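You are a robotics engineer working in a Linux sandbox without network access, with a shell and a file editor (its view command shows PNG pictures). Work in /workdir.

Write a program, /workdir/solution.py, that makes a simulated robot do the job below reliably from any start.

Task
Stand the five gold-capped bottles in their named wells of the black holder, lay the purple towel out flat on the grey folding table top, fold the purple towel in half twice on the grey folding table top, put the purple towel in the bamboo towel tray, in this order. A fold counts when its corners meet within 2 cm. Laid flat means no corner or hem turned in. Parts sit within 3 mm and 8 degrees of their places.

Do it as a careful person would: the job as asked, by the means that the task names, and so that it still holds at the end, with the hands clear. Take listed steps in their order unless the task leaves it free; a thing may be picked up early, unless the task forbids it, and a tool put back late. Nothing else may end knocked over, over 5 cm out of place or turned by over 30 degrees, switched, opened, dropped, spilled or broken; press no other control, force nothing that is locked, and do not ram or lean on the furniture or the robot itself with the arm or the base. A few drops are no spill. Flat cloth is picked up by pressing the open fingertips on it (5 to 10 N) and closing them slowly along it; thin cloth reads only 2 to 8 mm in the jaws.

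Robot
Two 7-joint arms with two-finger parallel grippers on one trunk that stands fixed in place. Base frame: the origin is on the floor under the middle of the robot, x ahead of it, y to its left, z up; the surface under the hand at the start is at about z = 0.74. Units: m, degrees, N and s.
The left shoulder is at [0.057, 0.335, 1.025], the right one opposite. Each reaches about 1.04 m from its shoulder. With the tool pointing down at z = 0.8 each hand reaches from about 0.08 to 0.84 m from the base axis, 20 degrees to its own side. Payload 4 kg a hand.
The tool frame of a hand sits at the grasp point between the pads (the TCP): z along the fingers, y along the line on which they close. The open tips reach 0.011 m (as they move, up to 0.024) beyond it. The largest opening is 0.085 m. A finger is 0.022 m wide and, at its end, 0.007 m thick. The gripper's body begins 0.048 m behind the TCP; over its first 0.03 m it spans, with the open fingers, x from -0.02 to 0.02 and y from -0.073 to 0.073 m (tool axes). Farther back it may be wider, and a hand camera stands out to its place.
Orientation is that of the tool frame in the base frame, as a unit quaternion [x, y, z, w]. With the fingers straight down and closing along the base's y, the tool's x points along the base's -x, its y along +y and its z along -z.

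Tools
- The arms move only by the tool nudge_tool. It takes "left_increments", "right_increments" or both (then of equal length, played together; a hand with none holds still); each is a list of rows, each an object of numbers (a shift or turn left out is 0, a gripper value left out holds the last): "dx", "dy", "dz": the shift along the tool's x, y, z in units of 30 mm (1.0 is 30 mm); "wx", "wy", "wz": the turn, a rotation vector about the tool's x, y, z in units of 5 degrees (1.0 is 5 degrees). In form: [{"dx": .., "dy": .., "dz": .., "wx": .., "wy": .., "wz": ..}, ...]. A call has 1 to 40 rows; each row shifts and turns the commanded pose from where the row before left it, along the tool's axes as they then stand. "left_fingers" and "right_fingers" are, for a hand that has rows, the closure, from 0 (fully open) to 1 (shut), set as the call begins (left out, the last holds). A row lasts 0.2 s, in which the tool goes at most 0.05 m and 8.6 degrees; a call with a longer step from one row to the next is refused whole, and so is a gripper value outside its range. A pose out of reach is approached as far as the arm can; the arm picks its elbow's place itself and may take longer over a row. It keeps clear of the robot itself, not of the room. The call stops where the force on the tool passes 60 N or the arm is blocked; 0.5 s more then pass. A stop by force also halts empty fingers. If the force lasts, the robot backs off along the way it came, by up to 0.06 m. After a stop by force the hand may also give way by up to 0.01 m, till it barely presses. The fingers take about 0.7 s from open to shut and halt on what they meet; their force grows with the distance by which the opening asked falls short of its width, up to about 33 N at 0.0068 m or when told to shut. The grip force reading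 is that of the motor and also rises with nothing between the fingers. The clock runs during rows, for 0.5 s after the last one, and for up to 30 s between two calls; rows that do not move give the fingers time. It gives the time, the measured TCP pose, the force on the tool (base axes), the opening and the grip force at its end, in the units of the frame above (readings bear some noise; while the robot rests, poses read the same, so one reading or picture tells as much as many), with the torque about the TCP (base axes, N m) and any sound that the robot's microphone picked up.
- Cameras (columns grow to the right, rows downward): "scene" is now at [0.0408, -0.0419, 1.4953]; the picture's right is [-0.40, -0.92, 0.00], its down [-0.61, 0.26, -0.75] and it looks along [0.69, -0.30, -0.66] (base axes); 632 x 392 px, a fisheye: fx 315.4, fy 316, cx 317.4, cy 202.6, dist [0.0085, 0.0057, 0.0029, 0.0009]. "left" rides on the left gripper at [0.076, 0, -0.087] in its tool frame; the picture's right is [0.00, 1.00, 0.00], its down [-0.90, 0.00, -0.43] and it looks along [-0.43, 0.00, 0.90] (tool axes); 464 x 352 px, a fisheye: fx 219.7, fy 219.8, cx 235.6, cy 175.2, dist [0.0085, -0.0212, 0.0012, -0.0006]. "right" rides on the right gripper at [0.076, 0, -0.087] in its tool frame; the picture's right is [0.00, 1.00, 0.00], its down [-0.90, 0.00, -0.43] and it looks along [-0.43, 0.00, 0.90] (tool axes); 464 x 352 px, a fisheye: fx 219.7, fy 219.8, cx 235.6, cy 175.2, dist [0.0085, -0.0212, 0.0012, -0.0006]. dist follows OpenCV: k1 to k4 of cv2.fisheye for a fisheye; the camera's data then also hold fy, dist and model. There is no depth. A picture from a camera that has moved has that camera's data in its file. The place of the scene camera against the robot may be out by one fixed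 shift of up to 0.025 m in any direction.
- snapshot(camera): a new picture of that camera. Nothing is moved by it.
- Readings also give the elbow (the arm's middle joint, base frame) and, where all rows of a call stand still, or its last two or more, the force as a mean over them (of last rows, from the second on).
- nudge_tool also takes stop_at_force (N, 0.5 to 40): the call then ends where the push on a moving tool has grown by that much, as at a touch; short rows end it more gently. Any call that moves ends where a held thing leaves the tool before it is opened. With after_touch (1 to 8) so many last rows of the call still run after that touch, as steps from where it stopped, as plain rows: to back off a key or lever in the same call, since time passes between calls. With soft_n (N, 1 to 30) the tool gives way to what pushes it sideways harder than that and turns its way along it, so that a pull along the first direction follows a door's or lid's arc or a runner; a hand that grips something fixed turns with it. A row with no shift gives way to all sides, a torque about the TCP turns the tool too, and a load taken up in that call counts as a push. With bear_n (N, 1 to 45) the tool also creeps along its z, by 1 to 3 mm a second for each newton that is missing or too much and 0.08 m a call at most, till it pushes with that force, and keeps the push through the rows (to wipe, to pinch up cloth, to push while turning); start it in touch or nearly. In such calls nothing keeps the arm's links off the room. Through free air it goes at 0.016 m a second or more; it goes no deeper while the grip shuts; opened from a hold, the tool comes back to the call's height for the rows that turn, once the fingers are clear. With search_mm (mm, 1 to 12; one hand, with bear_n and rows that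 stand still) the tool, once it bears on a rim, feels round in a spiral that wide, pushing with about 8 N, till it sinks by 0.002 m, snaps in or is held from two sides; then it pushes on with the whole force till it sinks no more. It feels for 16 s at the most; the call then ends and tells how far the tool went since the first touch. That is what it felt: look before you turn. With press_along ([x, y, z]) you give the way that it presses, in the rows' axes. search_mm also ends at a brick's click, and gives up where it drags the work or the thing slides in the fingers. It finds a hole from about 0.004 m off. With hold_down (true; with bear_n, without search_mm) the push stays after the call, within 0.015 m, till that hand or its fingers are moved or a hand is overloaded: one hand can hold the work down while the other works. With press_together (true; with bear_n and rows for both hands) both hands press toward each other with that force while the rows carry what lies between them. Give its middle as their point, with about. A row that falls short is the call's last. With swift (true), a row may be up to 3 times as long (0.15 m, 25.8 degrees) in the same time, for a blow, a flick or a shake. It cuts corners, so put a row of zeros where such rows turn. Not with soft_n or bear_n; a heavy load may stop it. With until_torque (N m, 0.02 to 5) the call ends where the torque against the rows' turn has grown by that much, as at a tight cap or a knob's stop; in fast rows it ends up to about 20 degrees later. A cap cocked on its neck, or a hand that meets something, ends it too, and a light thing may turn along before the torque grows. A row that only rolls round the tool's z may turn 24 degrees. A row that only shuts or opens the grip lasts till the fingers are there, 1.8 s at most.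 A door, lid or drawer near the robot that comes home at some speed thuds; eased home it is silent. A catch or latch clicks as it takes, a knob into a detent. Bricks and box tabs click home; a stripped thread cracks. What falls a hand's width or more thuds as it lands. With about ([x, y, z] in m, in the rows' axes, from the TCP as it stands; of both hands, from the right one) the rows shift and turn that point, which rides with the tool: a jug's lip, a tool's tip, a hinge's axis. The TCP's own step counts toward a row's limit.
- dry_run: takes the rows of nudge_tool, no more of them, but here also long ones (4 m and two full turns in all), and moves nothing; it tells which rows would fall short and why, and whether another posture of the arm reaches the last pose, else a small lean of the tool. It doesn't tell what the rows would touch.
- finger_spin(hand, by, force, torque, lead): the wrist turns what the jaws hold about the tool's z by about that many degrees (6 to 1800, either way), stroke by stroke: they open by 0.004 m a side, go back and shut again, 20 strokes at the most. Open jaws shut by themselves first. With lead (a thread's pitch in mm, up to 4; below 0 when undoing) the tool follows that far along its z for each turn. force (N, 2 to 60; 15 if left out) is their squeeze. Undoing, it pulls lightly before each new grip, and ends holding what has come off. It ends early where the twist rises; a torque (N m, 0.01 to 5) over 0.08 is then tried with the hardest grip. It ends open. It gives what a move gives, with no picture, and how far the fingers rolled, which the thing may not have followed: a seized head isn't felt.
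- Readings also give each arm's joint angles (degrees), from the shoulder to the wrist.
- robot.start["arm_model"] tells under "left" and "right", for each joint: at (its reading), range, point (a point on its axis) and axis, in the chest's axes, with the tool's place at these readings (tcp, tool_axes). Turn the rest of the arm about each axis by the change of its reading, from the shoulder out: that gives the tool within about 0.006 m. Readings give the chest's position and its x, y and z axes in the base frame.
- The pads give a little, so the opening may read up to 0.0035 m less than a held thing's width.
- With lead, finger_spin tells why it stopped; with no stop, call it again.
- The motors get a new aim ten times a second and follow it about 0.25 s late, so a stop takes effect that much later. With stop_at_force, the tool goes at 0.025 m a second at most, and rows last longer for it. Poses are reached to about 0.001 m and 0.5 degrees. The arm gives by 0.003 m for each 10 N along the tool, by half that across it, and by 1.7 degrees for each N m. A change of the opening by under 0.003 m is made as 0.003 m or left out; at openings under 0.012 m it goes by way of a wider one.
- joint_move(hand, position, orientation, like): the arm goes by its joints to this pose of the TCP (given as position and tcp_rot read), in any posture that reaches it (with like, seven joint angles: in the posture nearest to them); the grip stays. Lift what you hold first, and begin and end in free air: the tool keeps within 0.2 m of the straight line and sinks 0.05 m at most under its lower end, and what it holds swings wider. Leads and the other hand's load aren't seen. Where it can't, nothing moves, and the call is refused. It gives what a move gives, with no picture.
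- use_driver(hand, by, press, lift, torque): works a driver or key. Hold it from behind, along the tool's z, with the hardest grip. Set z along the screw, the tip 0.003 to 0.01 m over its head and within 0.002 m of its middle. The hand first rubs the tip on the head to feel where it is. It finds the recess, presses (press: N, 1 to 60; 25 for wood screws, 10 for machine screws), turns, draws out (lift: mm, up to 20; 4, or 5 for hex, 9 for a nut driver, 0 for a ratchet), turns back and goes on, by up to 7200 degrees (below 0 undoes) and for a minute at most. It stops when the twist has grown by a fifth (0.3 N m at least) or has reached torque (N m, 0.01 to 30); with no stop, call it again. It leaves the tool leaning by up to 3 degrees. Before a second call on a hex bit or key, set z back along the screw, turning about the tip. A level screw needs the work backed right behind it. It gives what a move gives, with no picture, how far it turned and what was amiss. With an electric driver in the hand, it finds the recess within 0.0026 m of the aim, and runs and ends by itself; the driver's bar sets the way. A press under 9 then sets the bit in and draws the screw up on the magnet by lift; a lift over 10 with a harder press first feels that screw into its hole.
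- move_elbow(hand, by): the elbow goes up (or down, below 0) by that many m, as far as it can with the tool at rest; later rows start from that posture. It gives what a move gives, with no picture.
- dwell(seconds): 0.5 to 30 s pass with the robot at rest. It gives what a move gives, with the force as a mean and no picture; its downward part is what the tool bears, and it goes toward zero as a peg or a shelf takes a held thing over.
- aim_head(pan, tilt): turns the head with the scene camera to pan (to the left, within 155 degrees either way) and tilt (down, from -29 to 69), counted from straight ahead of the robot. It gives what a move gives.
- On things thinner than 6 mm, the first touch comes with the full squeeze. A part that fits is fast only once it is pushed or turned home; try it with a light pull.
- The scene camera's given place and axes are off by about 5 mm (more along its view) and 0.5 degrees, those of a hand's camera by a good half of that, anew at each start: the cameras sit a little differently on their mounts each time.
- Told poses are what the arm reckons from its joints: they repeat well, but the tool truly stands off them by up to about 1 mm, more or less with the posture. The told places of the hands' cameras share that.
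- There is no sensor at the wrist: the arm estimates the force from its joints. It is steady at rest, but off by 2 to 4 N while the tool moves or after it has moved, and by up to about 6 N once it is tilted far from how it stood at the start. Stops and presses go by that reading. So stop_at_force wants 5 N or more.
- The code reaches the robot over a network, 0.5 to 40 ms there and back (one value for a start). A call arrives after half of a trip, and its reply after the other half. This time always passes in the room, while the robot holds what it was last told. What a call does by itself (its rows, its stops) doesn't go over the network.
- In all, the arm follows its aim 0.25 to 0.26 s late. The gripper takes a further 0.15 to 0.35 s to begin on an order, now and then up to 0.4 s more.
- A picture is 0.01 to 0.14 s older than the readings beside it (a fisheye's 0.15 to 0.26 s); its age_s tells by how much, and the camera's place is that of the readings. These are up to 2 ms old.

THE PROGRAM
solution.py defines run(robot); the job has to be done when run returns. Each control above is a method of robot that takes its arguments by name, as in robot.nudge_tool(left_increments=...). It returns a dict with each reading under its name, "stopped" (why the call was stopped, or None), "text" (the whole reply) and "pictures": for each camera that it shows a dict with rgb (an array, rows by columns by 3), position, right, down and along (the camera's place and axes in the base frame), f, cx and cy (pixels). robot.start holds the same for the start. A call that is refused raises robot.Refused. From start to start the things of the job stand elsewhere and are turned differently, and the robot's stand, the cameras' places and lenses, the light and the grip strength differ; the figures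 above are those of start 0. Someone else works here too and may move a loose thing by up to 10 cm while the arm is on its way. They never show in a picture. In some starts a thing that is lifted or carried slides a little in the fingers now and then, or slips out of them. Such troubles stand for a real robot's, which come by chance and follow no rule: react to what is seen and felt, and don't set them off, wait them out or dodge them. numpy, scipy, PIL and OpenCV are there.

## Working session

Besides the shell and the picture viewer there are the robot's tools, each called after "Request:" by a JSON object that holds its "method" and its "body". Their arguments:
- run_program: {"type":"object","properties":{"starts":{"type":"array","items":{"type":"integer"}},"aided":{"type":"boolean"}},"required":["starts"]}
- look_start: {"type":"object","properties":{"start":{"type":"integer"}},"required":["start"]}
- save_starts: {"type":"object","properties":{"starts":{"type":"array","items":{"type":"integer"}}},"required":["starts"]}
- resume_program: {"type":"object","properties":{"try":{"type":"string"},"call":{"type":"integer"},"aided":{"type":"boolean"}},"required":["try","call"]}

Start 0 reads:
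t: 0.0
left_position: [0.5468, 0.3072, 0.9875]
left_tcp_rot: [-0.001, 1.0, 0.0, 0.0]
left_force: [0.0, 0.0, 0.0]
left_ft_torque: [0.0, 0.0, 0.0]
left_grip_width: 0.0853
left_grip_force: 0.0
left_joint angles: [-32.5, 43.2, -68.0, 80.8, 39.8, 82.2, 144.9]
left_elbow: [0.2941, 0.4899, 1.336]
right_position: [0.5101, -0.1885, 1.0423]
right_tcp_rot: [0.0, 1.0, 0.0, 0.001]
right_force: [0.0, 0.0, 0.0]
right_ft_torque: [0.0, 0.0, 0.0]
right_grip_width: 0.0853
right_grip_force: 0.0
right_joint angles: [-11.1, 30.0, -48.2, 77.2, 22.1, 82.3, 143.9]
right_elbow: [0.2608, -0.3769, 1.391]
chest position: [0.0001, 0.0001, 1.0248]
chest axes: [[1.0, 0.0004, 0.0], [-0.0004, 1.0, 0.0], [0.0, 0.0, 1.0]]
head pan, tilt: [-23.4, 41.3]
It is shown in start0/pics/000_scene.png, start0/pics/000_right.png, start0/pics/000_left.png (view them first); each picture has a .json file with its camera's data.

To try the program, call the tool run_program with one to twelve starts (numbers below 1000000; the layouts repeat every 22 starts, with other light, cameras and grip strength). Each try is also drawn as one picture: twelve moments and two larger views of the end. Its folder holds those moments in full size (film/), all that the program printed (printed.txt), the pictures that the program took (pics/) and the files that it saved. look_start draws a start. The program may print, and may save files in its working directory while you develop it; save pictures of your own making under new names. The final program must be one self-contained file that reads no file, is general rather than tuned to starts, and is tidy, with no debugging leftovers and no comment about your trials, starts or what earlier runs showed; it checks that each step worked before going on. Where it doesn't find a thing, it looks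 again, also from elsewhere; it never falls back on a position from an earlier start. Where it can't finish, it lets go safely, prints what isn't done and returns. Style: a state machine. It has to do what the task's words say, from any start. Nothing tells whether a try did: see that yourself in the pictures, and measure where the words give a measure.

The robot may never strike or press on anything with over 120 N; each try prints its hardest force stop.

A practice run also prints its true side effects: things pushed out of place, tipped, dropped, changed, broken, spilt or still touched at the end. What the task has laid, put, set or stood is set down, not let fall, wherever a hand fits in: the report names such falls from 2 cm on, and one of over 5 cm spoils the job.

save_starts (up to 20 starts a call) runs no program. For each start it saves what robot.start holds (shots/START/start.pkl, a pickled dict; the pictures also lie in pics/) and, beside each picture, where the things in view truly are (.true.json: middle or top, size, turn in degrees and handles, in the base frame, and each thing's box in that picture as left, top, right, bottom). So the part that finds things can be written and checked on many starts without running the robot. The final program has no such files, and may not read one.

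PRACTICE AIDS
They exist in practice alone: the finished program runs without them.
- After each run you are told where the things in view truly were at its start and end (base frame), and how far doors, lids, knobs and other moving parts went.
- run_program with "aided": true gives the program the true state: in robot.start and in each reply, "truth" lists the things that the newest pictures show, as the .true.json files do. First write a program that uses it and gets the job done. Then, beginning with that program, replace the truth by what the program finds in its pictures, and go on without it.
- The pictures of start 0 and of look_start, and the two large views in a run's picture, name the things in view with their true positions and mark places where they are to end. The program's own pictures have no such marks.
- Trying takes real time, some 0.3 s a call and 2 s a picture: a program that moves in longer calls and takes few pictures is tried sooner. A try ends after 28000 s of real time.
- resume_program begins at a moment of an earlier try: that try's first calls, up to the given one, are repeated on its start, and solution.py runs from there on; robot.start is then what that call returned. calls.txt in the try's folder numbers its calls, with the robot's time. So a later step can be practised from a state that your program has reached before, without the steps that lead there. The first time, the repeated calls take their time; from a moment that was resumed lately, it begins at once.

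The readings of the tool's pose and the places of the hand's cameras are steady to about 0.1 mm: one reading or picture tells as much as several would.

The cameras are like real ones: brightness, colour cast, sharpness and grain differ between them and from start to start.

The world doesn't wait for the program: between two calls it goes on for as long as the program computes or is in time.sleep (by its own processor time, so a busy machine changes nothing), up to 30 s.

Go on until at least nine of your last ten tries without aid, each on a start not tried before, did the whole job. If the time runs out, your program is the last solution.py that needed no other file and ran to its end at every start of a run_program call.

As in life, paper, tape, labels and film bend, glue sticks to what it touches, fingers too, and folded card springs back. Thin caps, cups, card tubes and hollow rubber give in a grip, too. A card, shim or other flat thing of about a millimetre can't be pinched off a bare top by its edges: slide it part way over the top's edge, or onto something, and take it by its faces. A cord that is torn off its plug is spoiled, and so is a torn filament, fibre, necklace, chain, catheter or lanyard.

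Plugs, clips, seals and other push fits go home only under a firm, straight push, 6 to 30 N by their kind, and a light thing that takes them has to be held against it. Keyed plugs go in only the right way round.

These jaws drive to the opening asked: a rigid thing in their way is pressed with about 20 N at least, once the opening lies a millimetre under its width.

```bash
cd /workdir && ls -laR . | head -50 && cat start0/pics/*.json && nproc && free -g && python3 -c "import cv2, numpy, scipy; print(cv2.__version__, numpy.__version__, scipy.__version__)"; python3 --version; pip list 2>/dev/null
```

```text
.:
total 16
drwxr-xr-x  4 agent agent 4096 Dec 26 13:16 .
drwxr-xr-x 22 root  root  4096 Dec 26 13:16 ..
drwxr-xr-x  2 agent agent 4096 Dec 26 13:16 pics
drwxr-xr-x  3 agent agent 4096 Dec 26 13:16 start0

./pics:
total 8
drwxr-xr-x 2 agent agent 4096 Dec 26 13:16 .
drwxr-xr-x 4 agent agent 4096 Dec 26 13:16 ..

./start0:
total 12
drwxr-xr-x 3 agent agent 4096 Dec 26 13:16 .
drwxr-xr-x 4 agent agent 4096 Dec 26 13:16 ..
drwxr-xr-x 2 agent agent 4096 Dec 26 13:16 pics

./start0/pics:
total 904
drwxr-xr-x 2 agent agent   4096 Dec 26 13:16 .
drwxr-xr-x 3 agent agent   4096 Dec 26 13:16 ..
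-rw-r--r-- 1 agent agent    271 Jan  1  1970 000_left.json
-rw-r--r-- 1 agent agent 246276 Jan  1  1970 000_left.png
-rw-r--r-- 1 agent agent    268 Jan  1  1970 000_right.json
-rw-r--r-- 1 agent agent 225108 Jan  1  1970 000_right.png
-rw-r--r-- 1 agent agent    274 Jan  1  1970 000_scene.json
-rw-r--r-- 1 agent agent 428296 Jan  1  1970 000_scene.png
{"position": [0.4698, 0.3075, 1.0746], "right": [-0.0024, 1.0, 0.0005], "down": [0.9034, 0.002, 0.4289], "along": [0.4289, 0.0015, -0.9034], "f": 219.7, "cx": 235.6, "cy": 175.2, "fy": 219.8, "dist": [0.0085, -0.0212, 0.0012, -0.0006], "model": "fisheye", "age_s": 0.196}{"position": [0.4334, -0.1886, 1.1279], "right": [-0.0004, 1.0, 0.001], "down": [0.9028, 0.0, 0.4301], "along": [0.4301, 0.001, -0.9028], "f": 219.7, "cx": 235.6, "cy": 175.2, "fy": 219.8, "dist": [0.0085, -0.0212, 0.0012, -0.0006], "model": "fisheye", "age_s": 0.243}{"position": [0.0408, -0.0419, 1.4953], "right": [-0.397, -0.9178, 0.0], "down": [-0.6059, 0.2621, -0.7512], "along": [0.6894, -0.2982, -0.6601], "f": 315.4, "cx": 317.4, "cy": 202.6, "fy": 316.0, "dist": [0.0085, 0.0057, 0.0029, 0.0009], "model": "fisheye", "age_s": 0.161}2
               total        used        free      shared  buff/cache   available
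Mem:               3           0           3           0           0           3
Swap:              0           0           0
4.12.0 2.3.5 1.16.1
Python 3.13.15
```

View /workdir/start0/pics/000_scene.png

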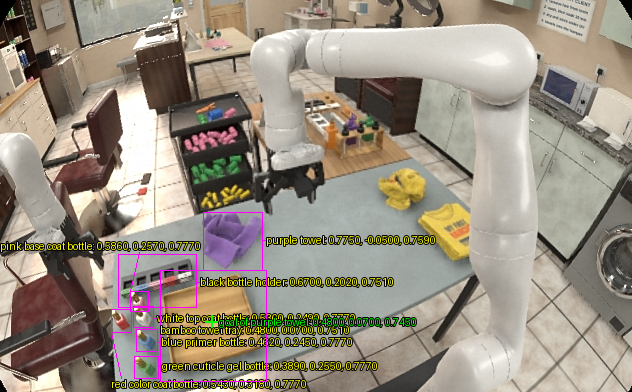

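View /workdir/start0/pics/000_right.png

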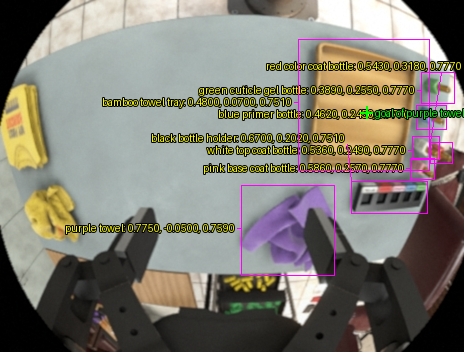

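View /workdir/start0/pics/000_left.png

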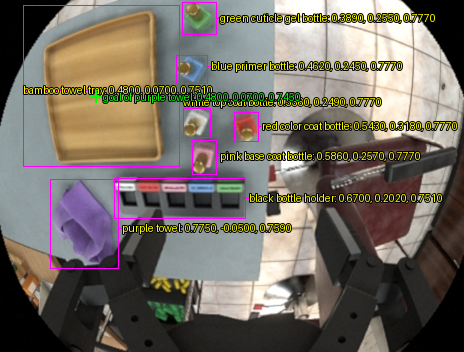

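Request:
{"method": "save_starts", "body": {"starts": [0,1,2,3,4,5,6,7,8,9,10,11,12,13,14,15,16,17,18,19]}}

```text
shots/0: start.pkl, pics/000_scene.true.json, pics/000_right.true.json, pics/000_left.true.json
shots/1: start.pkl, pics/000_scene.true.json, pics/000_right.true.json, pics/000_left.true.json
shots/2: start.pkl, pics/000_scene.true.json, pics/000_right.true.json, pics/000_left.true.json
shots/3: start.pkl, pics/000_scene.true.json, pics/000_right.true.json, pics/000_left.true.json
shots/4: start.pkl, pics/000_scene.true.json, pics/000_right.true.json, pics/000_left.true.json
shots/5: start.pkl, pics/000_scene.true.json, pics/000_right.true.json, pics/000_left.true.json
shots/6: start.pkl, pics/000_scene.true.json, pics/000_right.true.json, pics/000_left.true.json
shots/7: start.pkl, pics/000_scene.true.json, pics/000_right.true.json, pics/000_left.true.json
shots/8: start.pkl, pics/000_scene.true.json, pics/000_right.true.json, pics/000_left.true.json
shots/9: start.pkl, pics/000_scene.true.json, pics/000_right.true.json, pics/000_left.true.json
shots/10: start.pkl, pics/000_scene.true.json, pics/000_right.true.json, pics/000_left.true.json
shots/11: start.pkl, pics/000_scene.true.json, pics/000_right.true.json, pics/000_left.true.json
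shots/12: start.pkl, pics/000_scene.true.json, pics/000_right.true.json, pics/000_left.true.json
shots/13: start.pkl, pics/000_scene.true.json, pics/000_right.true.json, pics/000_left.true.json
shots/14: start.pkl, pics/000_scene.true.json, pics/000_right.true.json, pics/000_left.true.json
shots/15: start.pkl, pics/000_scene.true.json, pics/000_right.true.json, pics/000_left.true.json
shots/16: start.pkl, pics/000_scene.true.json, pics/000_right.true.json, pics/000_left.true.json
shots/17: start.pkl, pics/000_scene.true.json, pics/000_right.true.json, pics/000_left.true.json
shots/18: start.pkl, pics/000_scene.true.json, pics/000_right.true.json, pics/000_left.true.json
shots/19: start.pkl, pics/000_scene.true.json, pics/000_right.true.json, pics/000_left.true.json
```

Request:
{"method": "save_starts", "body": {"starts": [20,21]}}

```text
shots/20: start.pkl, pics/000_scene.true.json, pics/000_right.true.json, pics/000_left.true.json
shots/21: start.pkl, pics/000_scene.true.json, pics/000_right.true.json, pics/000_left.true.json
```

```bash
cd /workdir && ls -R shots/0 && cat shots/0/pics/000_scene.true.json && python3 -c "
import pickle
d=pickle.load(open('shots/0/start.pkl','rb'))
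for k,v in d.items():
    if k=='pictures':
        for c,p in v.items(): print(c,{a:(b if a!='rgb' else b.shape) for a,b in p.items()})
    else: print(k,':',v)
"
```

```text
shots/0:
pics
start.pkl

shots/0/pics:
000_left.json
000_left.png
000_left.true.json
000_right.json
000_right.png
000_right.true.json
000_scene.json
000_scene.png
000_scene.true.json
{"time_s": 0.0, "things": [{"name": "green cuticle gel bottle", "centre": [0.389, 0.255, 0.777], "size": [0.028, 0.028, 0.074], "yaw": 135.0, "tilt": 0, "foot_top_z": [0.74, 0.814], "box": [134, 356, 158, 378]}, {"name": "blue primer bottle", "centre": [0.462, 0.245, 0.777], "size": [0.028, 0.028, 0.074], "yaw": -123.0, "tilt": 0, "foot_top_z": [0.74, 0.814], "box": [136, 329, 157, 351]}, {"name": "pink base coat bottle", "centre": [0.586, 0.257, 0.777], "size": [0.028, 0.028, 0.074], "yaw": -14.0, "tilt": 0, "foot_top_z": [0.74, 0.814], "box": [130, 291, 148, 311]}, {"name": "red color coat bottle", "centre": [0.543, 0.318, 0.777], "size": [0.028, 0.028, 0.074], "yaw": -161.0, "tilt": 0, "foot_top_z": [0.74, 0.814], "box": [111, 309, 131, 332]}, {"name": "white top coat bottle", "centre": [0.536, 0.249, 0.777], "size": [0.028, 0.028, 0.074], "yaw": 65.0, "tilt": 0, "foot_top_z": [0.74, 0.814], "box": [133, 306, 153, 327]}, {"name": "purple towel", "centre": [0.775, -0.05, 0.759], "corners": [[0.641, -0.014, 0.743], [0.802, -0.173, 0.743], [0.893, 0.004, 0.744], [0.72, 0.039, 0.743]], "top_z": 0.804, "own_corners": [[0.893, 0.004, 0.744], [0.793, -0.062, 0.743], [0.802, -0.173, 0.743], [0.641, -0.014, 0.743]], "lies_open": 0.31, "box": [203, 212, 262, 270]}, {"name": "grey folding table top", "top": [0.62, -0.27, 0.74], "size": [1.24, 0.58], "yaw": -90.0}, {"name": "towel tray", "top": [0.48, 0.07, 0.745], "size": [0.223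, 0.223], "yaw": -90.0}, {"name": "black bottle holder", "centre": [0.67, 0.202, 0.751], "size": [0.232, 0.068, 0.022], "yaw": -90.0, "tilt": 0, "foot_top_z": [0.74, 0.762], "box": [118, 254, 196, 307]}, {"name": "bamboo towel tray", "centre": [0.48, 0.07, 0.751], "size": [0.235, 0.235, 0.022], "yaw": -90.0, "tilt": 0, "foot_top_z": [0.74, 0.762], "box": [160, 270, 266, 381]}]}stopped : None
text : t: 0.0
left_position: [0.5468, 0.3072, 0.9875]
left_tcp_rot: [-0.001, 1.0, 0.0, 0.0]
left_force: [0.0, 0.0, 0.0]
left_ft_torque: [0.0, 0.0, 0.0]
left_grip_width: 0.0853
left_grip_force: 0.0
left_joint angles: [-32.5, 43.2, -68.0, 80.8, 39.8, 82.2, 144.9]
left_elbow: [0.2941, 0.4899, 1.336]
right_position: [0.5101, -0.1885, 1.0423]
right_tcp_rot: [0.0, 1.0, 0.0, 0.001]
right_force: [0.0, 0.0, 0.0]
right_ft_torque: [0.0, 0.0, 0.0]
right_grip_width: 0.0853
right_grip_force: 0.0
right_joint angles: [-11.1, 30.0, -48.2, 77.2, 22.1, 82.3, 143.9]
right_elbow: [0.2608, -0.3769, 1.391]
chest position: [0.0001, 0.0001, 1.0248]
chest axes: [[1.0, 0.0004, 0.0], [-0.0004, 1.0, 0.0], [0.0, 0.0, 1.0]]
head pan, tilt: [-23.4, 41.3]
t : 0.0
left_position : [0.5468, 0.3072, 0.9875]
left_tcp_rot : [-0.001, 1.0, 0.0, 0.0]
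left_force : [0.0, 0.0, 0.0]
left_ft_torque : [0.0, 0.0, 0.0]
left_grip_width : 0.0853
left_grip_force : 0.0
left_joint angles : [-32.5, 43.2, -68.0, 80.8, 39.8, 82.2, 144.9]
left_elbow : [0.2941, 0.4899, 1.336]
right_position : [0.5101, -0.1885, 1.0423]
right_tcp_rot : [0.0, 1.0, 0.0, 0.001]
right_force : [0.0, 0.0, 0.0]
right_ft_torque : [0.0, 0.0, 0.0]
right_grip_width : 0.0853
right_grip_force : 0.0
right_joint angles : [-11.1, 30.0, -48.2, 77.2, 22.1, 82.3, 143.9]
right_elbow : [0.2608, -0.3769, 1.391]
chest position : [0.0001, 0.0001, 1.0248]
chest axes : [[1.0, 0.0004, 0.0], [-0.0004, 1.0, 0.0], [0.0, 0.0, 1.0]]
head pan, tilt : [-23.4, 41.3]
scene {'position': array([ 0.0408, -0.0419,  1.4953]), 'right': array([-0.397 , -0.9178,  0.    ]), 'down': array([-0.6059,  0.2621, -0.7512]), 'along': array([ 0.6894, -0.2982, -0.6601]), 'f': 315.4, 'cx': 317.4, 'cy': 202.6, 'fy': 316.0, 'dist': array([0.0085, 0.0057, 0.0029, 0.0009]), 'model': 'fisheye', 'age_s': 0.161, 'rgb': (392, 632, 3)}
right {'position': array([ 0.4334, -0.1886,  1.1279]), 'right': array([-4.e-04,  1.e+00,  1.e-03]), 'down': array([0.9028, 0.    , 0.4301]), 'along': array([ 0.4301,  0.001 , -0.9028]), 'f': 219.7, 'cx': 235.6, 'cy': 175.2, 'fy': 219.8, 'dist': array([ 0.0085, -0.0212,  0.0012, -0.0006]), 'model': 'fisheye', 'age_s': 0.243, 'rgb': (352, 464, 3)}
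left {'position': array([0.4698, 0.3075, 1.0746]), 'right': array([-2.4e-03,  1.0e+00,  5.0e-04]), 'down': array([0.9034, 0.002 , 0.4289]), 'along': array([ 0.4289,  0.0015, -0.9034]), 'f': 219.7, 'cx': 235.6, 'cy': 175.2, 'fy': 219.8, 'dist': array([ 0.0085, -0.0212,  0.0012, -0.0006]), 'model': 'fisheye', 'age_s': 0.196, 'rgb': (352, 464, 3)}
arm_model : {'left': {'at': [-32.47, 43.19, -67.98, 80.76, 39.82, 82.19, 144.94], 'range': [[-175.0, 175.0], [-126.0, 126.0], [-175.0, 175.0], [2.0, 145.0], [-175.0, 175.0], [-117.0, 117.0], [-175.0, 175.0]], 'point': [[0.06, 0.33, -0.1284], [0.0571, 0.3345, 0.0], [0.1752, 0.4172, 0.1534], [0.2943, 0.4902, 0.3108], [0.4611, 0.3674, 0.2864], [0.547, 0.3071, 0.272], [0.5468, 0.307, 0.1046]], 'axis': [[0.0, 0.0, -1.0], [-0.5368, 0.8437, 0.0], [0.5775, 0.3674, 0.729], [0.369, 0.6791, -0.6346], [0.8115, -0.5682, -0.1362], [0.5736, 0.8192, -0.0002], [-0.0004, 0.0001, -1.0]], 'slides': [False, False, False, False, False, False, False], 'tcp': [0.5468, 0.307, -0.0375], 'tool_axes': [[-1.0, -0.0011, 0.0004], [-0.0011, 1.0, 0.0001], [-0.0004, 0.0001, -1.0]]}, 'right': {'at': [-11.14, 30.04, -48.18, 77.19, 22.12, 82.27, 143.95], 'range': [[-175.0, 175.0], [-126.0, 126.0], [-175.0, 175.0], [2.0, 145.0], [-175.0, 175.0], [-117.0, 117.0], [-175.0, 175.0]], 'point': [[0.06, -0.33, -0.1284], [0.059, -0.3353, 0.0], [0.1611, -0.3619, 0.1821], [0.2612, -0.3772, 0.3666], [0.425, -0.2508, 0.3412], [0.5098, -0.1889, 0.327], [0.5099, -0.1887, 0.1596]], 'axis': [[0.0, 0.0, 1.0], [0.1932, 0.9812, 0.0], [-0.4911, 0.0967, -0.8657], [-0.5042, 0.7789, 0.373], [-0.8016, -0.5828, 0.1336], [-0.5881, 0.8088, -0.0002], [-0.0009, -0.0005, 1.0]], 'slides': [False, False, False, False, False, False, False], 'tcp': [0.51, -0.1886, 0.0175], 'tool_axes': [[-1.0, 0.0005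, -0.0009], [0.0005, 1.0, 0.0005], [0.0009, 0.0005, -1.0]]}}
```

```bash
cd /workdir && mkdir -p tools v && cat > tools/sheet.py <<'E'
import pickle,numpy as np,cv2,sys
for cam,nm in (('scene','a'),):
    ims=[]
    for s in range(22):
        d=pickle.load(open(f'shots/{s}/start.pkl','rb'))
        im=d['pictures'][cam]['rgb'][...,::-1].copy()
        cv2.putText(im,str(s),(10,30),0,1,(0,0,255),2)
        ims.append(im)
    while len(ims)%12: ims.append(ims[0]*0)
    for k in range(0,len(ims),12):
        cv2.imwrite(f'v/sheet_{cam}_{k}.jpg',np.vstack([np.hstack(ims[k+r*3:k+r*3+3]) for r in range(4)]))
E
python3 tools/sheet.py
```

```text
(no output)
```

View /workdir/v/sheet_scene_0.jpg

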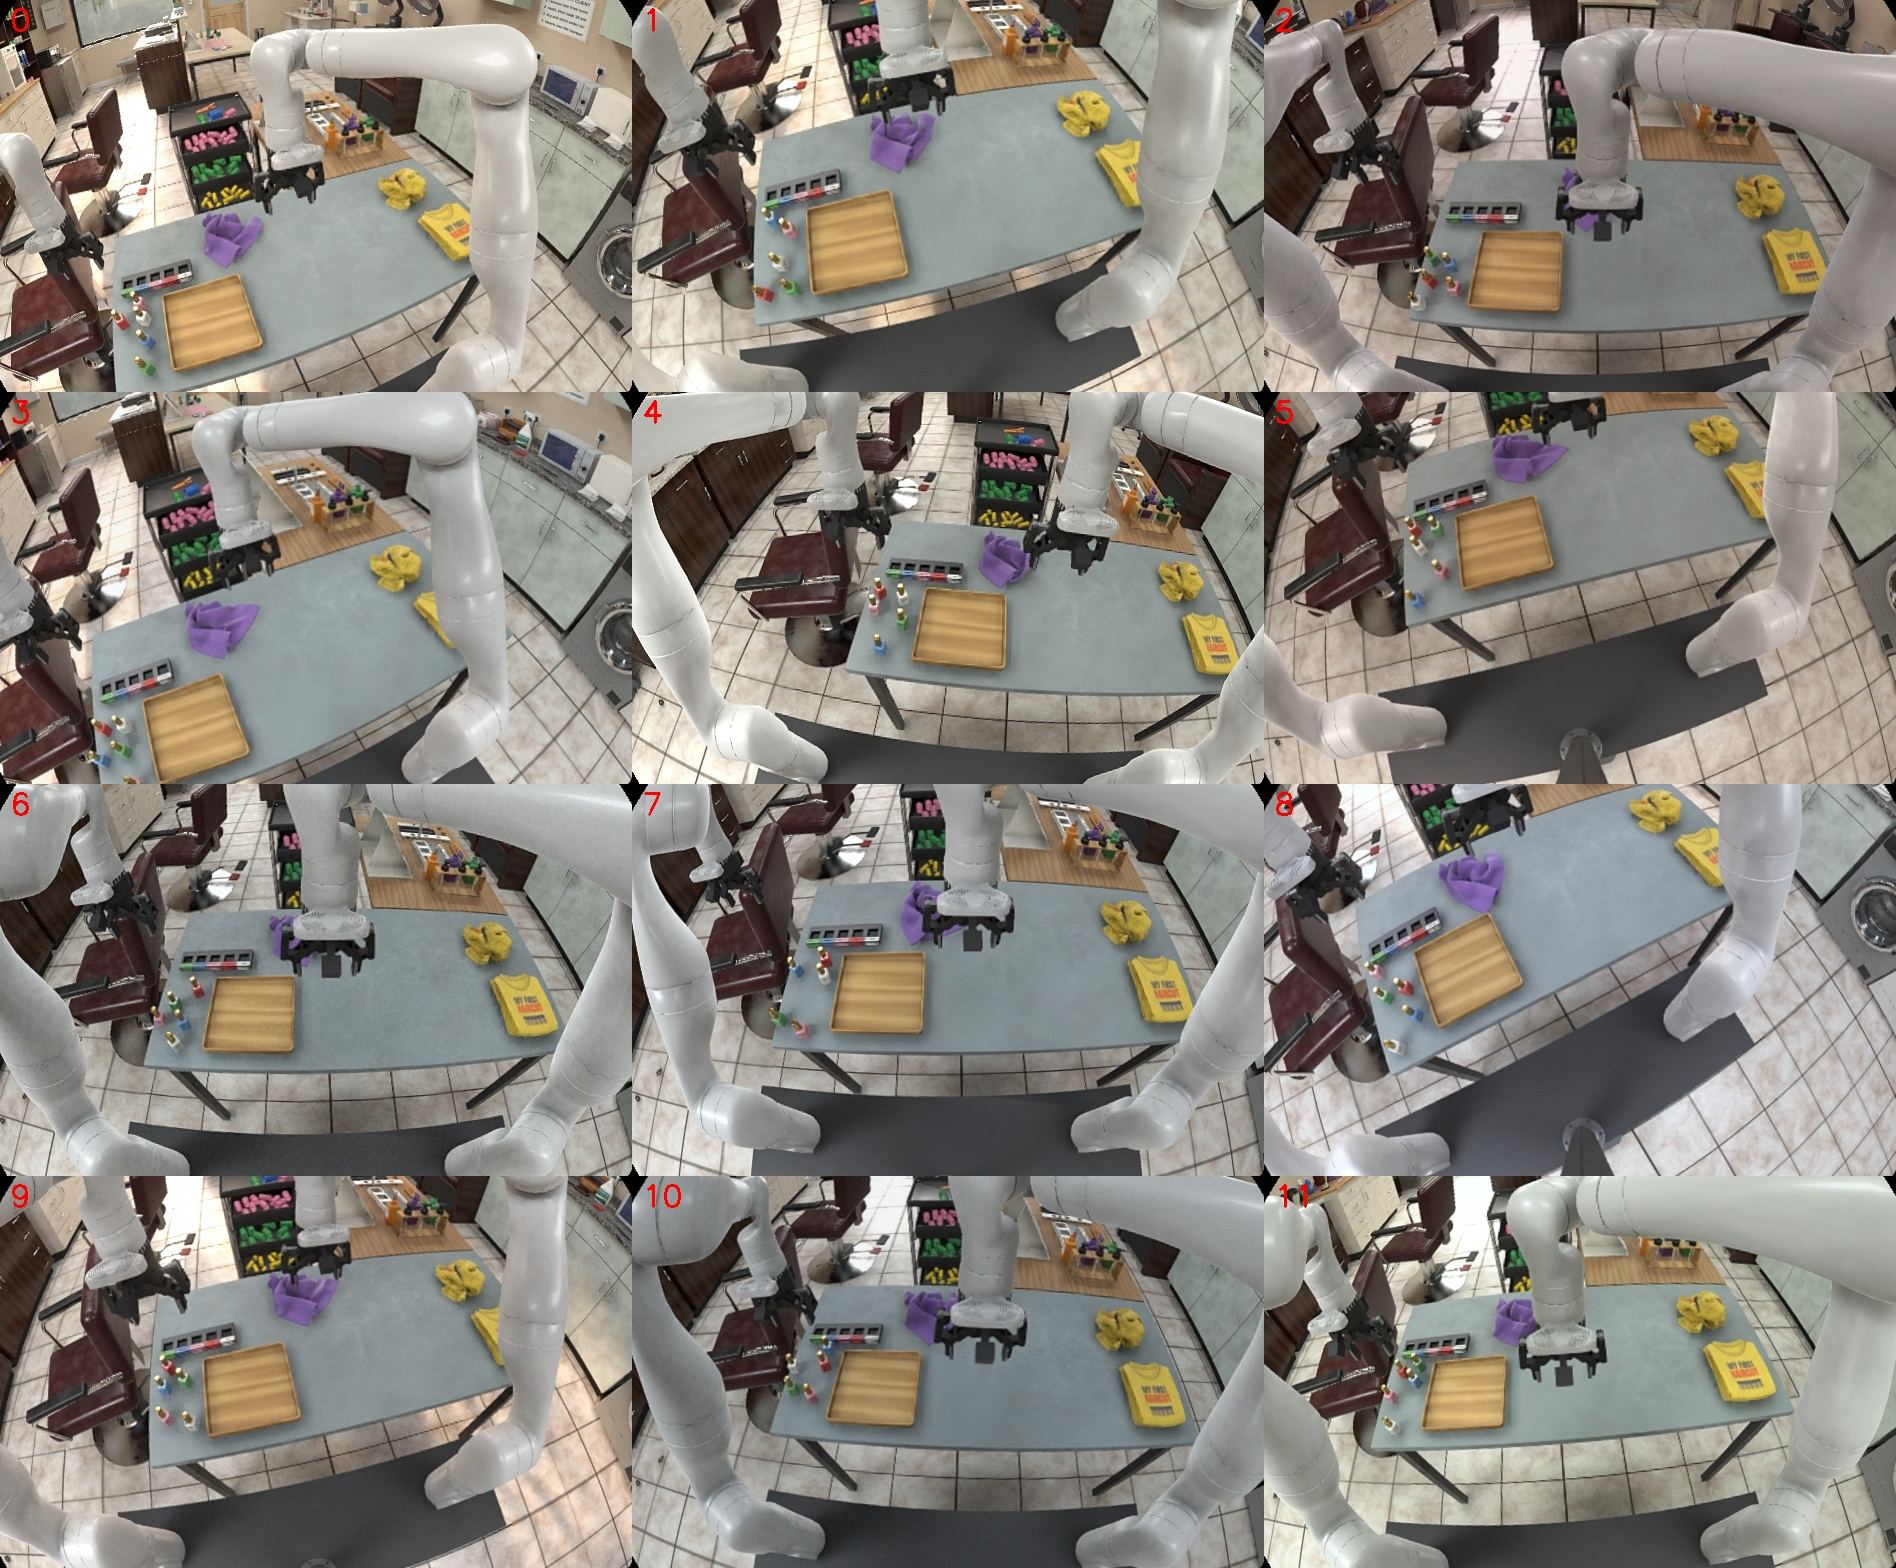

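View /workdir/v/sheet_scene_12.jpg

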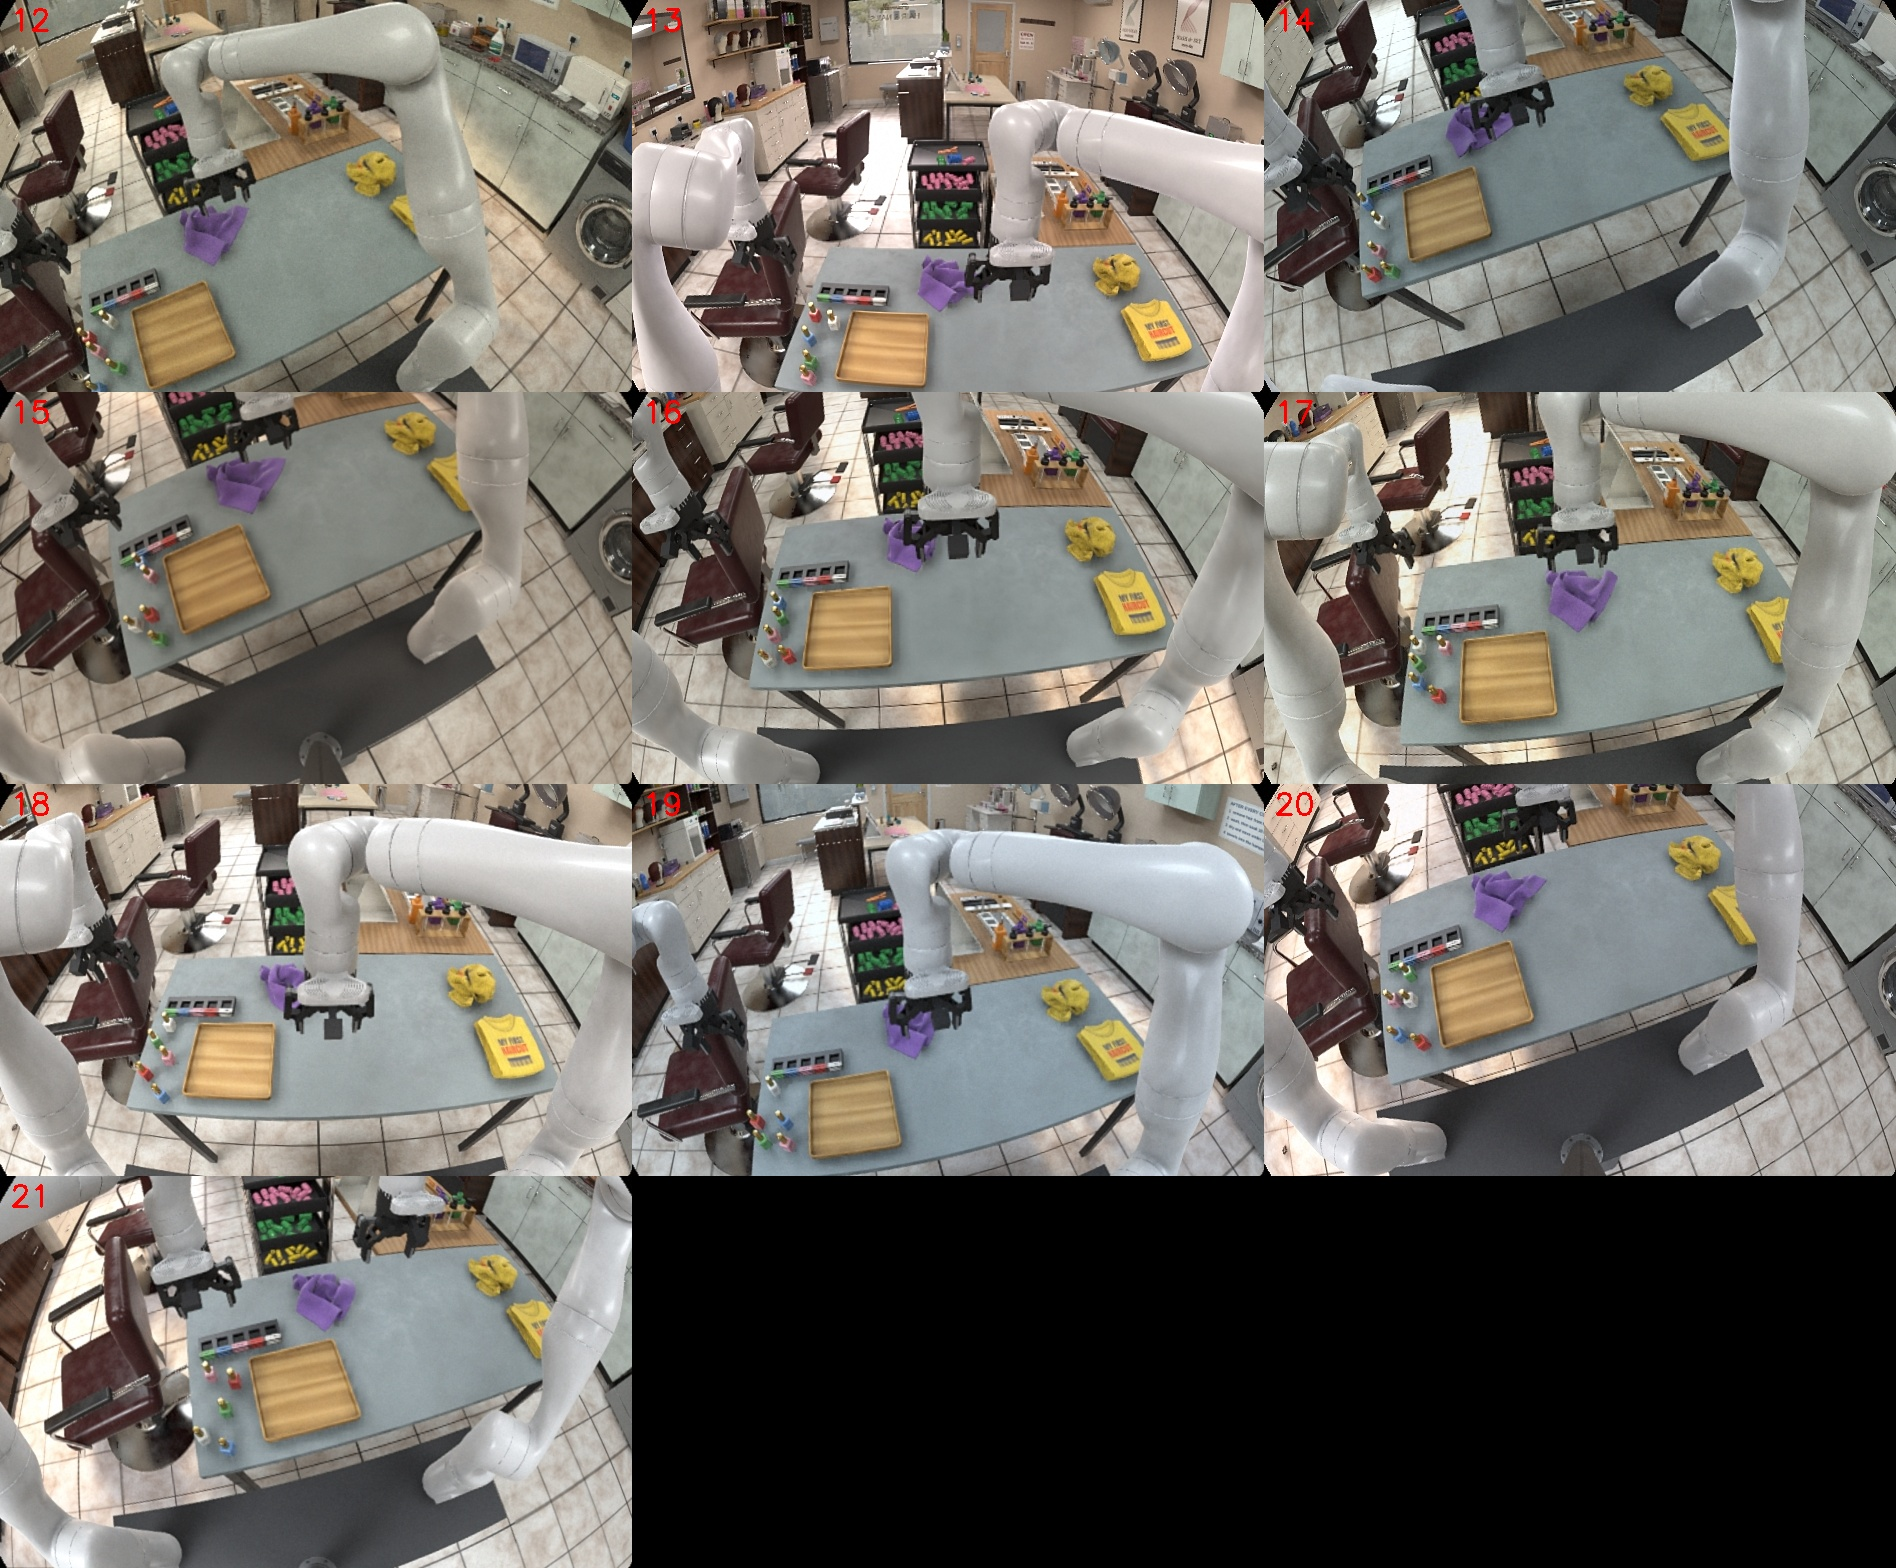

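```bash
cd /workdir && cat > tools/truths.py <<'E'
import json,pickle,glob,numpy as np
for s in range(22):
    T={}
    for c in ('scene','left','right'):
        for t in json.load(open(f'shots/{s}/pics/000_{c}.true.json'))['things']:
            T[t['name']]=t
    d=pickle.load(open(f'shots/{s}/start.pkl','rb'))
    print('==',s,'L',d['left_position'][:3],'R',d['right_position'],'head',d['head pan, tilt'])
    o=[]
    for n in ('grey folding table top','black bottle holder','bamboo towel tray','purple towel'):
        t=T.get(n)
        if t: o.append(f"{n.split()[-1]} {t.get('centre',t.get('top'))} {t.get('yaw',t.get('lies_open'))} {t.get('size','') if s<2 or n[0]=='b' and 'tray' in n else ''}")
    print('  ',' | '.join(o))
    print('  ',' '.join(f"{n[:3]}{t['centre'][:2]}" for n,t in T.items() if n.endswith('bottle')), [n for n in T if not n.endswith('bottle') and n not in ('grey folding table top','black bottle holder','bamboo towel tray','purple towel','towel tray')])
E
python3 tools/truths.py
```

```text
== 0 L [0.5468, 0.3072, 0.9875] R [0.5101, -0.1885, 1.0423] head [-23.4, 41.3]
   top [0.62, -0.27, 0.74] -90.0 [1.24, 0.58] | holder [0.67, 0.202, 0.751] -90.0 [0.232, 0.068, 0.022] | tray [0.48, 0.07, 0.751] -90.0 [0.235, 0.235, 0.022] | towel [0.775, -0.05, 0.759] 0.31 
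   gre[0.389, 0.255] blu[0.462, 0.245] pin[0.586, 0.257] red[0.543, 0.318] whi[0.536, 0.249] []
== 1 L [0.4574, 0.2932, 1.0294] R [0.4529, -0.0772, 1.0428] head [-15.1, 59.4]
   top [0.52, -0.22, 0.74] -90.0 [1.24, 0.58] | holder [0.57, 0.252, 0.751] -90.0 [0.232, 0.068, 0.022] | tray [0.38, 0.12, 0.751] -90.0 [0.235, 0.235, 0.022] | towel [0.679, -0.047, 0.761] 0.28 
   gre[0.287, 0.285] blu[0.49, 0.338] pin[0.445, 0.285] red[0.286, 0.363] whi[0.358, 0.314] []
== 2 L [0.4543, 0.4322, 1.0691] R [0.3752, -0.0306, 1.0155] head [0.2, 49.3]
   top [0.57, -0.17, 0.74] -90.0  | holder [0.62, 0.302, 0.751] -90.0  | tray [0.43, 0.17, 0.751] -90.0 [0.235, 0.235, 0.022] | towel [0.7, -0.017, 0.759] 0.31 
   gre[0.444, 0.417] blu[0.428, 0.356] pin[0.358, 0.328] red[0.375, 0.406] whi[0.307, 0.425] []
== 3 L [0.4939, 0.3067, 1.0332] R [0.5268, -0.132, 1.0187] head [-25.8, 46.6]
   top [0.52, -0.22, 0.74] -90.0  | holder [0.57, 0.252, 0.751] -90.0  | tray [0.38, 0.12, 0.751] -90.0 [0.235, 0.235, 0.022] | towel [0.679, -0.016, 0.759] 0.34 
   gre[0.373, 0.314] blu[0.364, 0.382] pin[0.278, 0.293] red[0.449, 0.365] whi[0.44, 0.301] []
== 4 L [0.4856, 0.2453, 1.0287] R [0.4333, -0.1539, 1.0584] head [6.9, 51.5]
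   top [0.62, -0.32, 0.74] -90.0  | holder [0.67, 0.152, 0.751] -90.0  | tray [0.48, 0.02, 0.751] -90.0 [0.235, 0.235, 0.022] | towel [0.76, -0.097, 0.76] 0.29 
   gre[0.469, 0.18] blu[0.385, 0.221] pin[0.506, 0.267] red[0.566, 0.267] whi[0.551, 0.196] []
== 5 L [0.4884, 0.2383, 1.0711] R [0.5265, -0.134, 1.0034] head [-15.2, 68.2]
   top [0.62, -0.27, 0.74] -90.0  | holder [0.67, 0.202, 0.751] -90.0  | tray [0.48, 0.07, 0.751] -90.0 [0.235, 0.235, 0.022] | towel [0.787, -0.025, 0.76] 0.34 
   gre[0.568, 0.24] blu[0.368, 0.312] pin[0.429, 0.233] red[0.593, 0.312] whi[0.523, 0.295] []
== 6 L [0.4943, 0.3868, 1.0508] R [0.3758, -0.0219, 1.0522] head [-1.0, 53.3]
   top [0.62, -0.17, 0.74] -90.0  | holder [0.67, 0.302, 0.751] -90.0  | tray [0.48, 0.17, 0.751] -90.0 [0.235, 0.235, 0.022] | towel [0.776, 0.05, 0.76] 0.29 
   gre[0.501, 0.392] blu[0.442, 0.353] pin[0.452, 0.428] red[0.55, 0.334] whi[0.377, 0.363] []
== 7 L [0.5591, 0.5036, 0.9865] R [0.3742, -0.0406, 1.0271] head [-0.1, 59.1]
   top [0.57, -0.17, 0.74] -90.0  | holder [0.62, 0.302, 0.751] -90.0  | tray [0.43, 0.17, 0.751] -90.0 [0.235, 0.235, 0.022] | towel [0.719, 0.051, 0.759] 0.36 
   gre[0.34, 0.437] blu[0.496, 0.423] pin[0.31, 0.36] red[0.526, 0.337] whi[0.471, 0.328] []
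== 8 L [0.5011, 0.2105, 1.0572] R [0.4485, -0.1023, 1.0683] head [-29.1, 68.8]
   top [0.57, -0.27, 0.74] -90.0  | holder [0.62, 0.202, 0.751] -90.0  | tray [0.43, 0.07, 0.751] -90.0 [0.235, 0.235, 0.022] | towel [0.707, -0.044, 0.759] 0.32 
   gre[0.461, 0.298] blu[0.373, 0.231] pin[0.546, 0.307] red[0.452, 0.234] whi[0.319, 0.306] []
== 9 L [0.4245, 0.1762, 1.0838] R [0.5266, -0.1355, 0.9942] head [-13.6, 59.8]
   top [0.57, -0.27, 0.74] -90.0  | holder [0.62, 0.202, 0.751] -90.0  | tray [0.43, 0.07, 0.751] -90.0 [0.235, 0.235, 0.022] | towel [0.731, -0.122, 0.76] 0.33 
   gre[0.487, 0.239] blu[0.479, 0.302] pin[0.386, 0.297] red[0.541, 0.289] whi[0.358, 0.225] []
== 10 L [0.4991, 0.3789, 0.9875] R [0.3748, -0.0345, 1.0386] head [2.0, 55.8]
   top [0.62, -0.12, 0.74] -90.0  | holder [0.67, 0.352, 0.751] -90.0  | tray [0.48, 0.22, 0.751] -90.0 [0.235, 0.235, 0.022] | towel [0.774, 0.09, 0.762] 0.29 
   gre[0.453, 0.462] blu[0.6, 0.388] pin[0.432, 0.394] red[0.541, 0.384] whi[0.53, 0.485] []
== 11 L [0.4687, 0.4077, 1.0174] R [0.3759, -0.014, 1.0072] head [-5.1, 54.0]
   top [0.67, -0.07, 0.74] -90.0  | holder [0.72, 0.402, 0.751] -90.0  | tray [0.53, 0.27, 0.751] -90.0 [0.235, 0.235, 0.022] | towel [0.813, 0.123, 0.761] 0.28 
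   gre[0.638, 0.438] blu[0.577, 0.437] pin[0.527, 0.513] red[0.619, 0.492] whi[0.42, 0.476] []
== 12 L [0.4661, 0.2791, 1.0714] R [0.5321, -0.1107, 1.0091] head [-29.9, 44.9]
   top [0.57, -0.22, 0.74] -90.0  | holder [0.62, 0.252, 0.751] -90.0  | tray [0.43, 0.12, 0.751] -90.0 [0.235, 0.235, 0.022] | towel [0.734, -0.057, 0.76] 0.34 
   gre[0.395, 0.304] blu[0.357, 0.374] pin[0.46, 0.356] red[0.51, 0.38] whi[0.536, 0.303] []
== 13 L [0.5247, 0.3977, 1.0377] R [0.4483, -0.1053, 1.0674] head [-0.1, 31.2]
   top [0.67, -0.17, 0.74] -90.0  | holder [0.72, 0.302, 0.751] -90.0  | tray [0.53, 0.17, 0.751] -90.0 [0.235, 0.235, 0.022] | towel [0.8, 0.008, 0.759] 0.32 
   gre[0.451, 0.361] blu[0.527, 0.39] pin[0.405, 0.356] red[0.616, 0.398] whi[0.593, 0.33] []
== 14 L [0.4409, 0.3176, 1.0433] R [0.4539, -0.0736, 1.0381] head [-21.7, 57.9]
   top [0.67, -0.17, 0.74] -90.0  | holder [0.72, 0.302, 0.751] -90.0  | tray [0.53, 0.17, 0.751] -90.0 [0.235, 0.235, 0.022] | towel [0.832, 0.025, 0.76] 0.34 
   gre[0.401, 0.339] blu[0.651, 0.414] pin[0.471, 0.375] red[0.41, 0.398] whi[0.563, 0.362] []
== 15 L [0.4868, 0.2405, 0.9981] R [0.5232, -0.1464, 0.9934] head [-25.2, 67.5]
   top [0.57, -0.27, 0.74] -90.0  | holder [0.62, 0.202, 0.751] -90.0  | tray [0.43, 0.07, 0.751] -90.0 [0.235, 0.235, 0.022] | towel [0.716, -0.095, 0.76] 0.35 
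   gre[0.324, 0.246] blu[0.554, 0.249] pin[0.504, 0.23] red[0.395, 0.252] whi[0.388, 0.303] []
== 16 L [0.4438, 0.4488, 1.076] R [0.3738, -0.0434, 1.0793] head [-5.4, 55.7]
   top [0.57, -0.12, 0.74] -90.0  | holder [0.62, 0.352, 0.751] -90.0  | tray [0.43, 0.22, 0.751] -90.0 [0.235, 0.235, 0.022] | towel [0.73, 0.045, 0.761] 0.28 
   gre[0.467, 0.421] blu[0.518, 0.439] pin[0.411, 0.436] red[0.349, 0.38] whi[0.34, 0.438] []
== 17 L [0.5574, 0.347, 1.0061] R [0.454, -0.0738, 1.041] head [-9.1, 50.8]
   top [0.52, -0.22, 0.74] -90.0  | holder [0.57, 0.252, 0.751] -90.0  | tray [0.38, 0.12, 0.751] -90.0 [0.235, 0.235, 0.022] | towel [0.627, -0.093, 0.76] 0.32 
   gre[0.431, 0.362] blu[0.375, 0.354] pin[0.475, 0.284] red[0.336, 0.294] whi[0.486, 0.366] []
== 18 L [0.4741, 0.4107, 1.075] R [0.3743, -0.0298, 1.034] head [-0.9, 45.2]
   top [0.62, -0.12, 0.74] -90.0  | holder [0.67, 0.352, 0.751] -90.0  | tray [0.48, 0.22, 0.751] -90.0 [0.235, 0.235, 0.022] | towel [0.767, 0.067, 0.76] 0.34 
   gre[0.527, 0.458] blu[0.355, 0.393] pin[0.471, 0.402] red[0.417, 0.46] whi[0.588, 0.431] []
== 19 L [0.5198, 0.3567, 1.0272] R [0.4485, -0.1006, 1.0628] head [-14.5, 39.2]
   top [0.62, -0.22, 0.74] -90.0  | holder [0.67, 0.252, 0.751] -90.0  | tray [0.48, 0.12, 0.751] -90.0 [0.235, 0.235, 0.022] | towel [0.772, -0.085, 0.759] 0.3 
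   gre[0.419, 0.366] blu[0.471, 0.305] pin[0.405, 0.296] red[0.481, 0.392] whi[0.588, 0.349] []
== 20 L [0.4951, 0.3852, 1.0561] R [0.5298, -0.1186, 1.023] head [-19.6, 64.5]
   top [0.52, -0.22, 0.74] -90.0  | holder [0.57, 0.252, 0.751] -90.0  | tray [0.38, 0.12, 0.751] -90.0 [0.235, 0.235, 0.022] | towel [0.682, 0.0, 0.76] 0.33 
   gre[0.496, 0.299] blu[0.33, 0.348] pin[0.432, 0.353] red[0.292, 0.286] whi[0.416, 0.303] []
== 21 L [0.4539, 0.0735, 1.0237] R [0.4622, -0.2865, 1.0589] head [-15.5, 61.3]
   top [0.52, -0.42, 0.74] -90.0  | holder [0.57, 0.052, 0.751] -90.0  | tray [0.38, -0.08, 0.751] -90.0 [0.235, 0.235, 0.022] | towel [0.669, -0.219, 0.762] 0.29 
   gre[0.364, 0.113] blu[0.269, 0.123] pin[0.475, 0.141] red[0.438, 0.08] whi[0.31, 0.18] []
```

Request:
{"method": "look_start", "body": {"start": 1}}

```text
t: 0.0
left_position: [0.4574, 0.2932, 1.0294]
left_tcp_rot: [0.0, 1.0, 0.0, 0.0]
left_force: [0.0, 0.0, 0.0]
left_ft_torque: [0.0, 0.0, 0.0]
left_grip_width: 0.0851
left_grip_force: 0.0
left_joint angles: [-41.6, 29.3, -72.1, 92.4, 28.3, 79.2, 146.2]
left_elbow: [0.2041, 0.471, 1.395]
right_position: [0.4529, -0.0772, 1.0428]
right_tcp_rot: [-0.001, 1.0, 0.0, 0.0]
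right_force: [0.0, 0.0, 0.0]
right_ft_torque: [0.0, 0.0, 0.0]
right_grip_width: 0.0851
right_grip_force: 0.0
right_joint angles: [20.4, 23.5, -18.9, 78.7, 7.6, 79.0, 140.8]
right_elbow: [0.218, -0.278, 1.4111]
chest position: [0.0, -0.0, 1.0247]
chest axes: [[1.0, 0.0, 0.0], [0.0, 1.0, 0.0], [0.0, 0.0, 1.0]]
head pan, tilt: [-15.1, 59.4]
pictures: runs/003_start1/pics/000_scene.png, runs/003_start1/pics/000_right.png, runs/003_start1/pics/000_left.png
```

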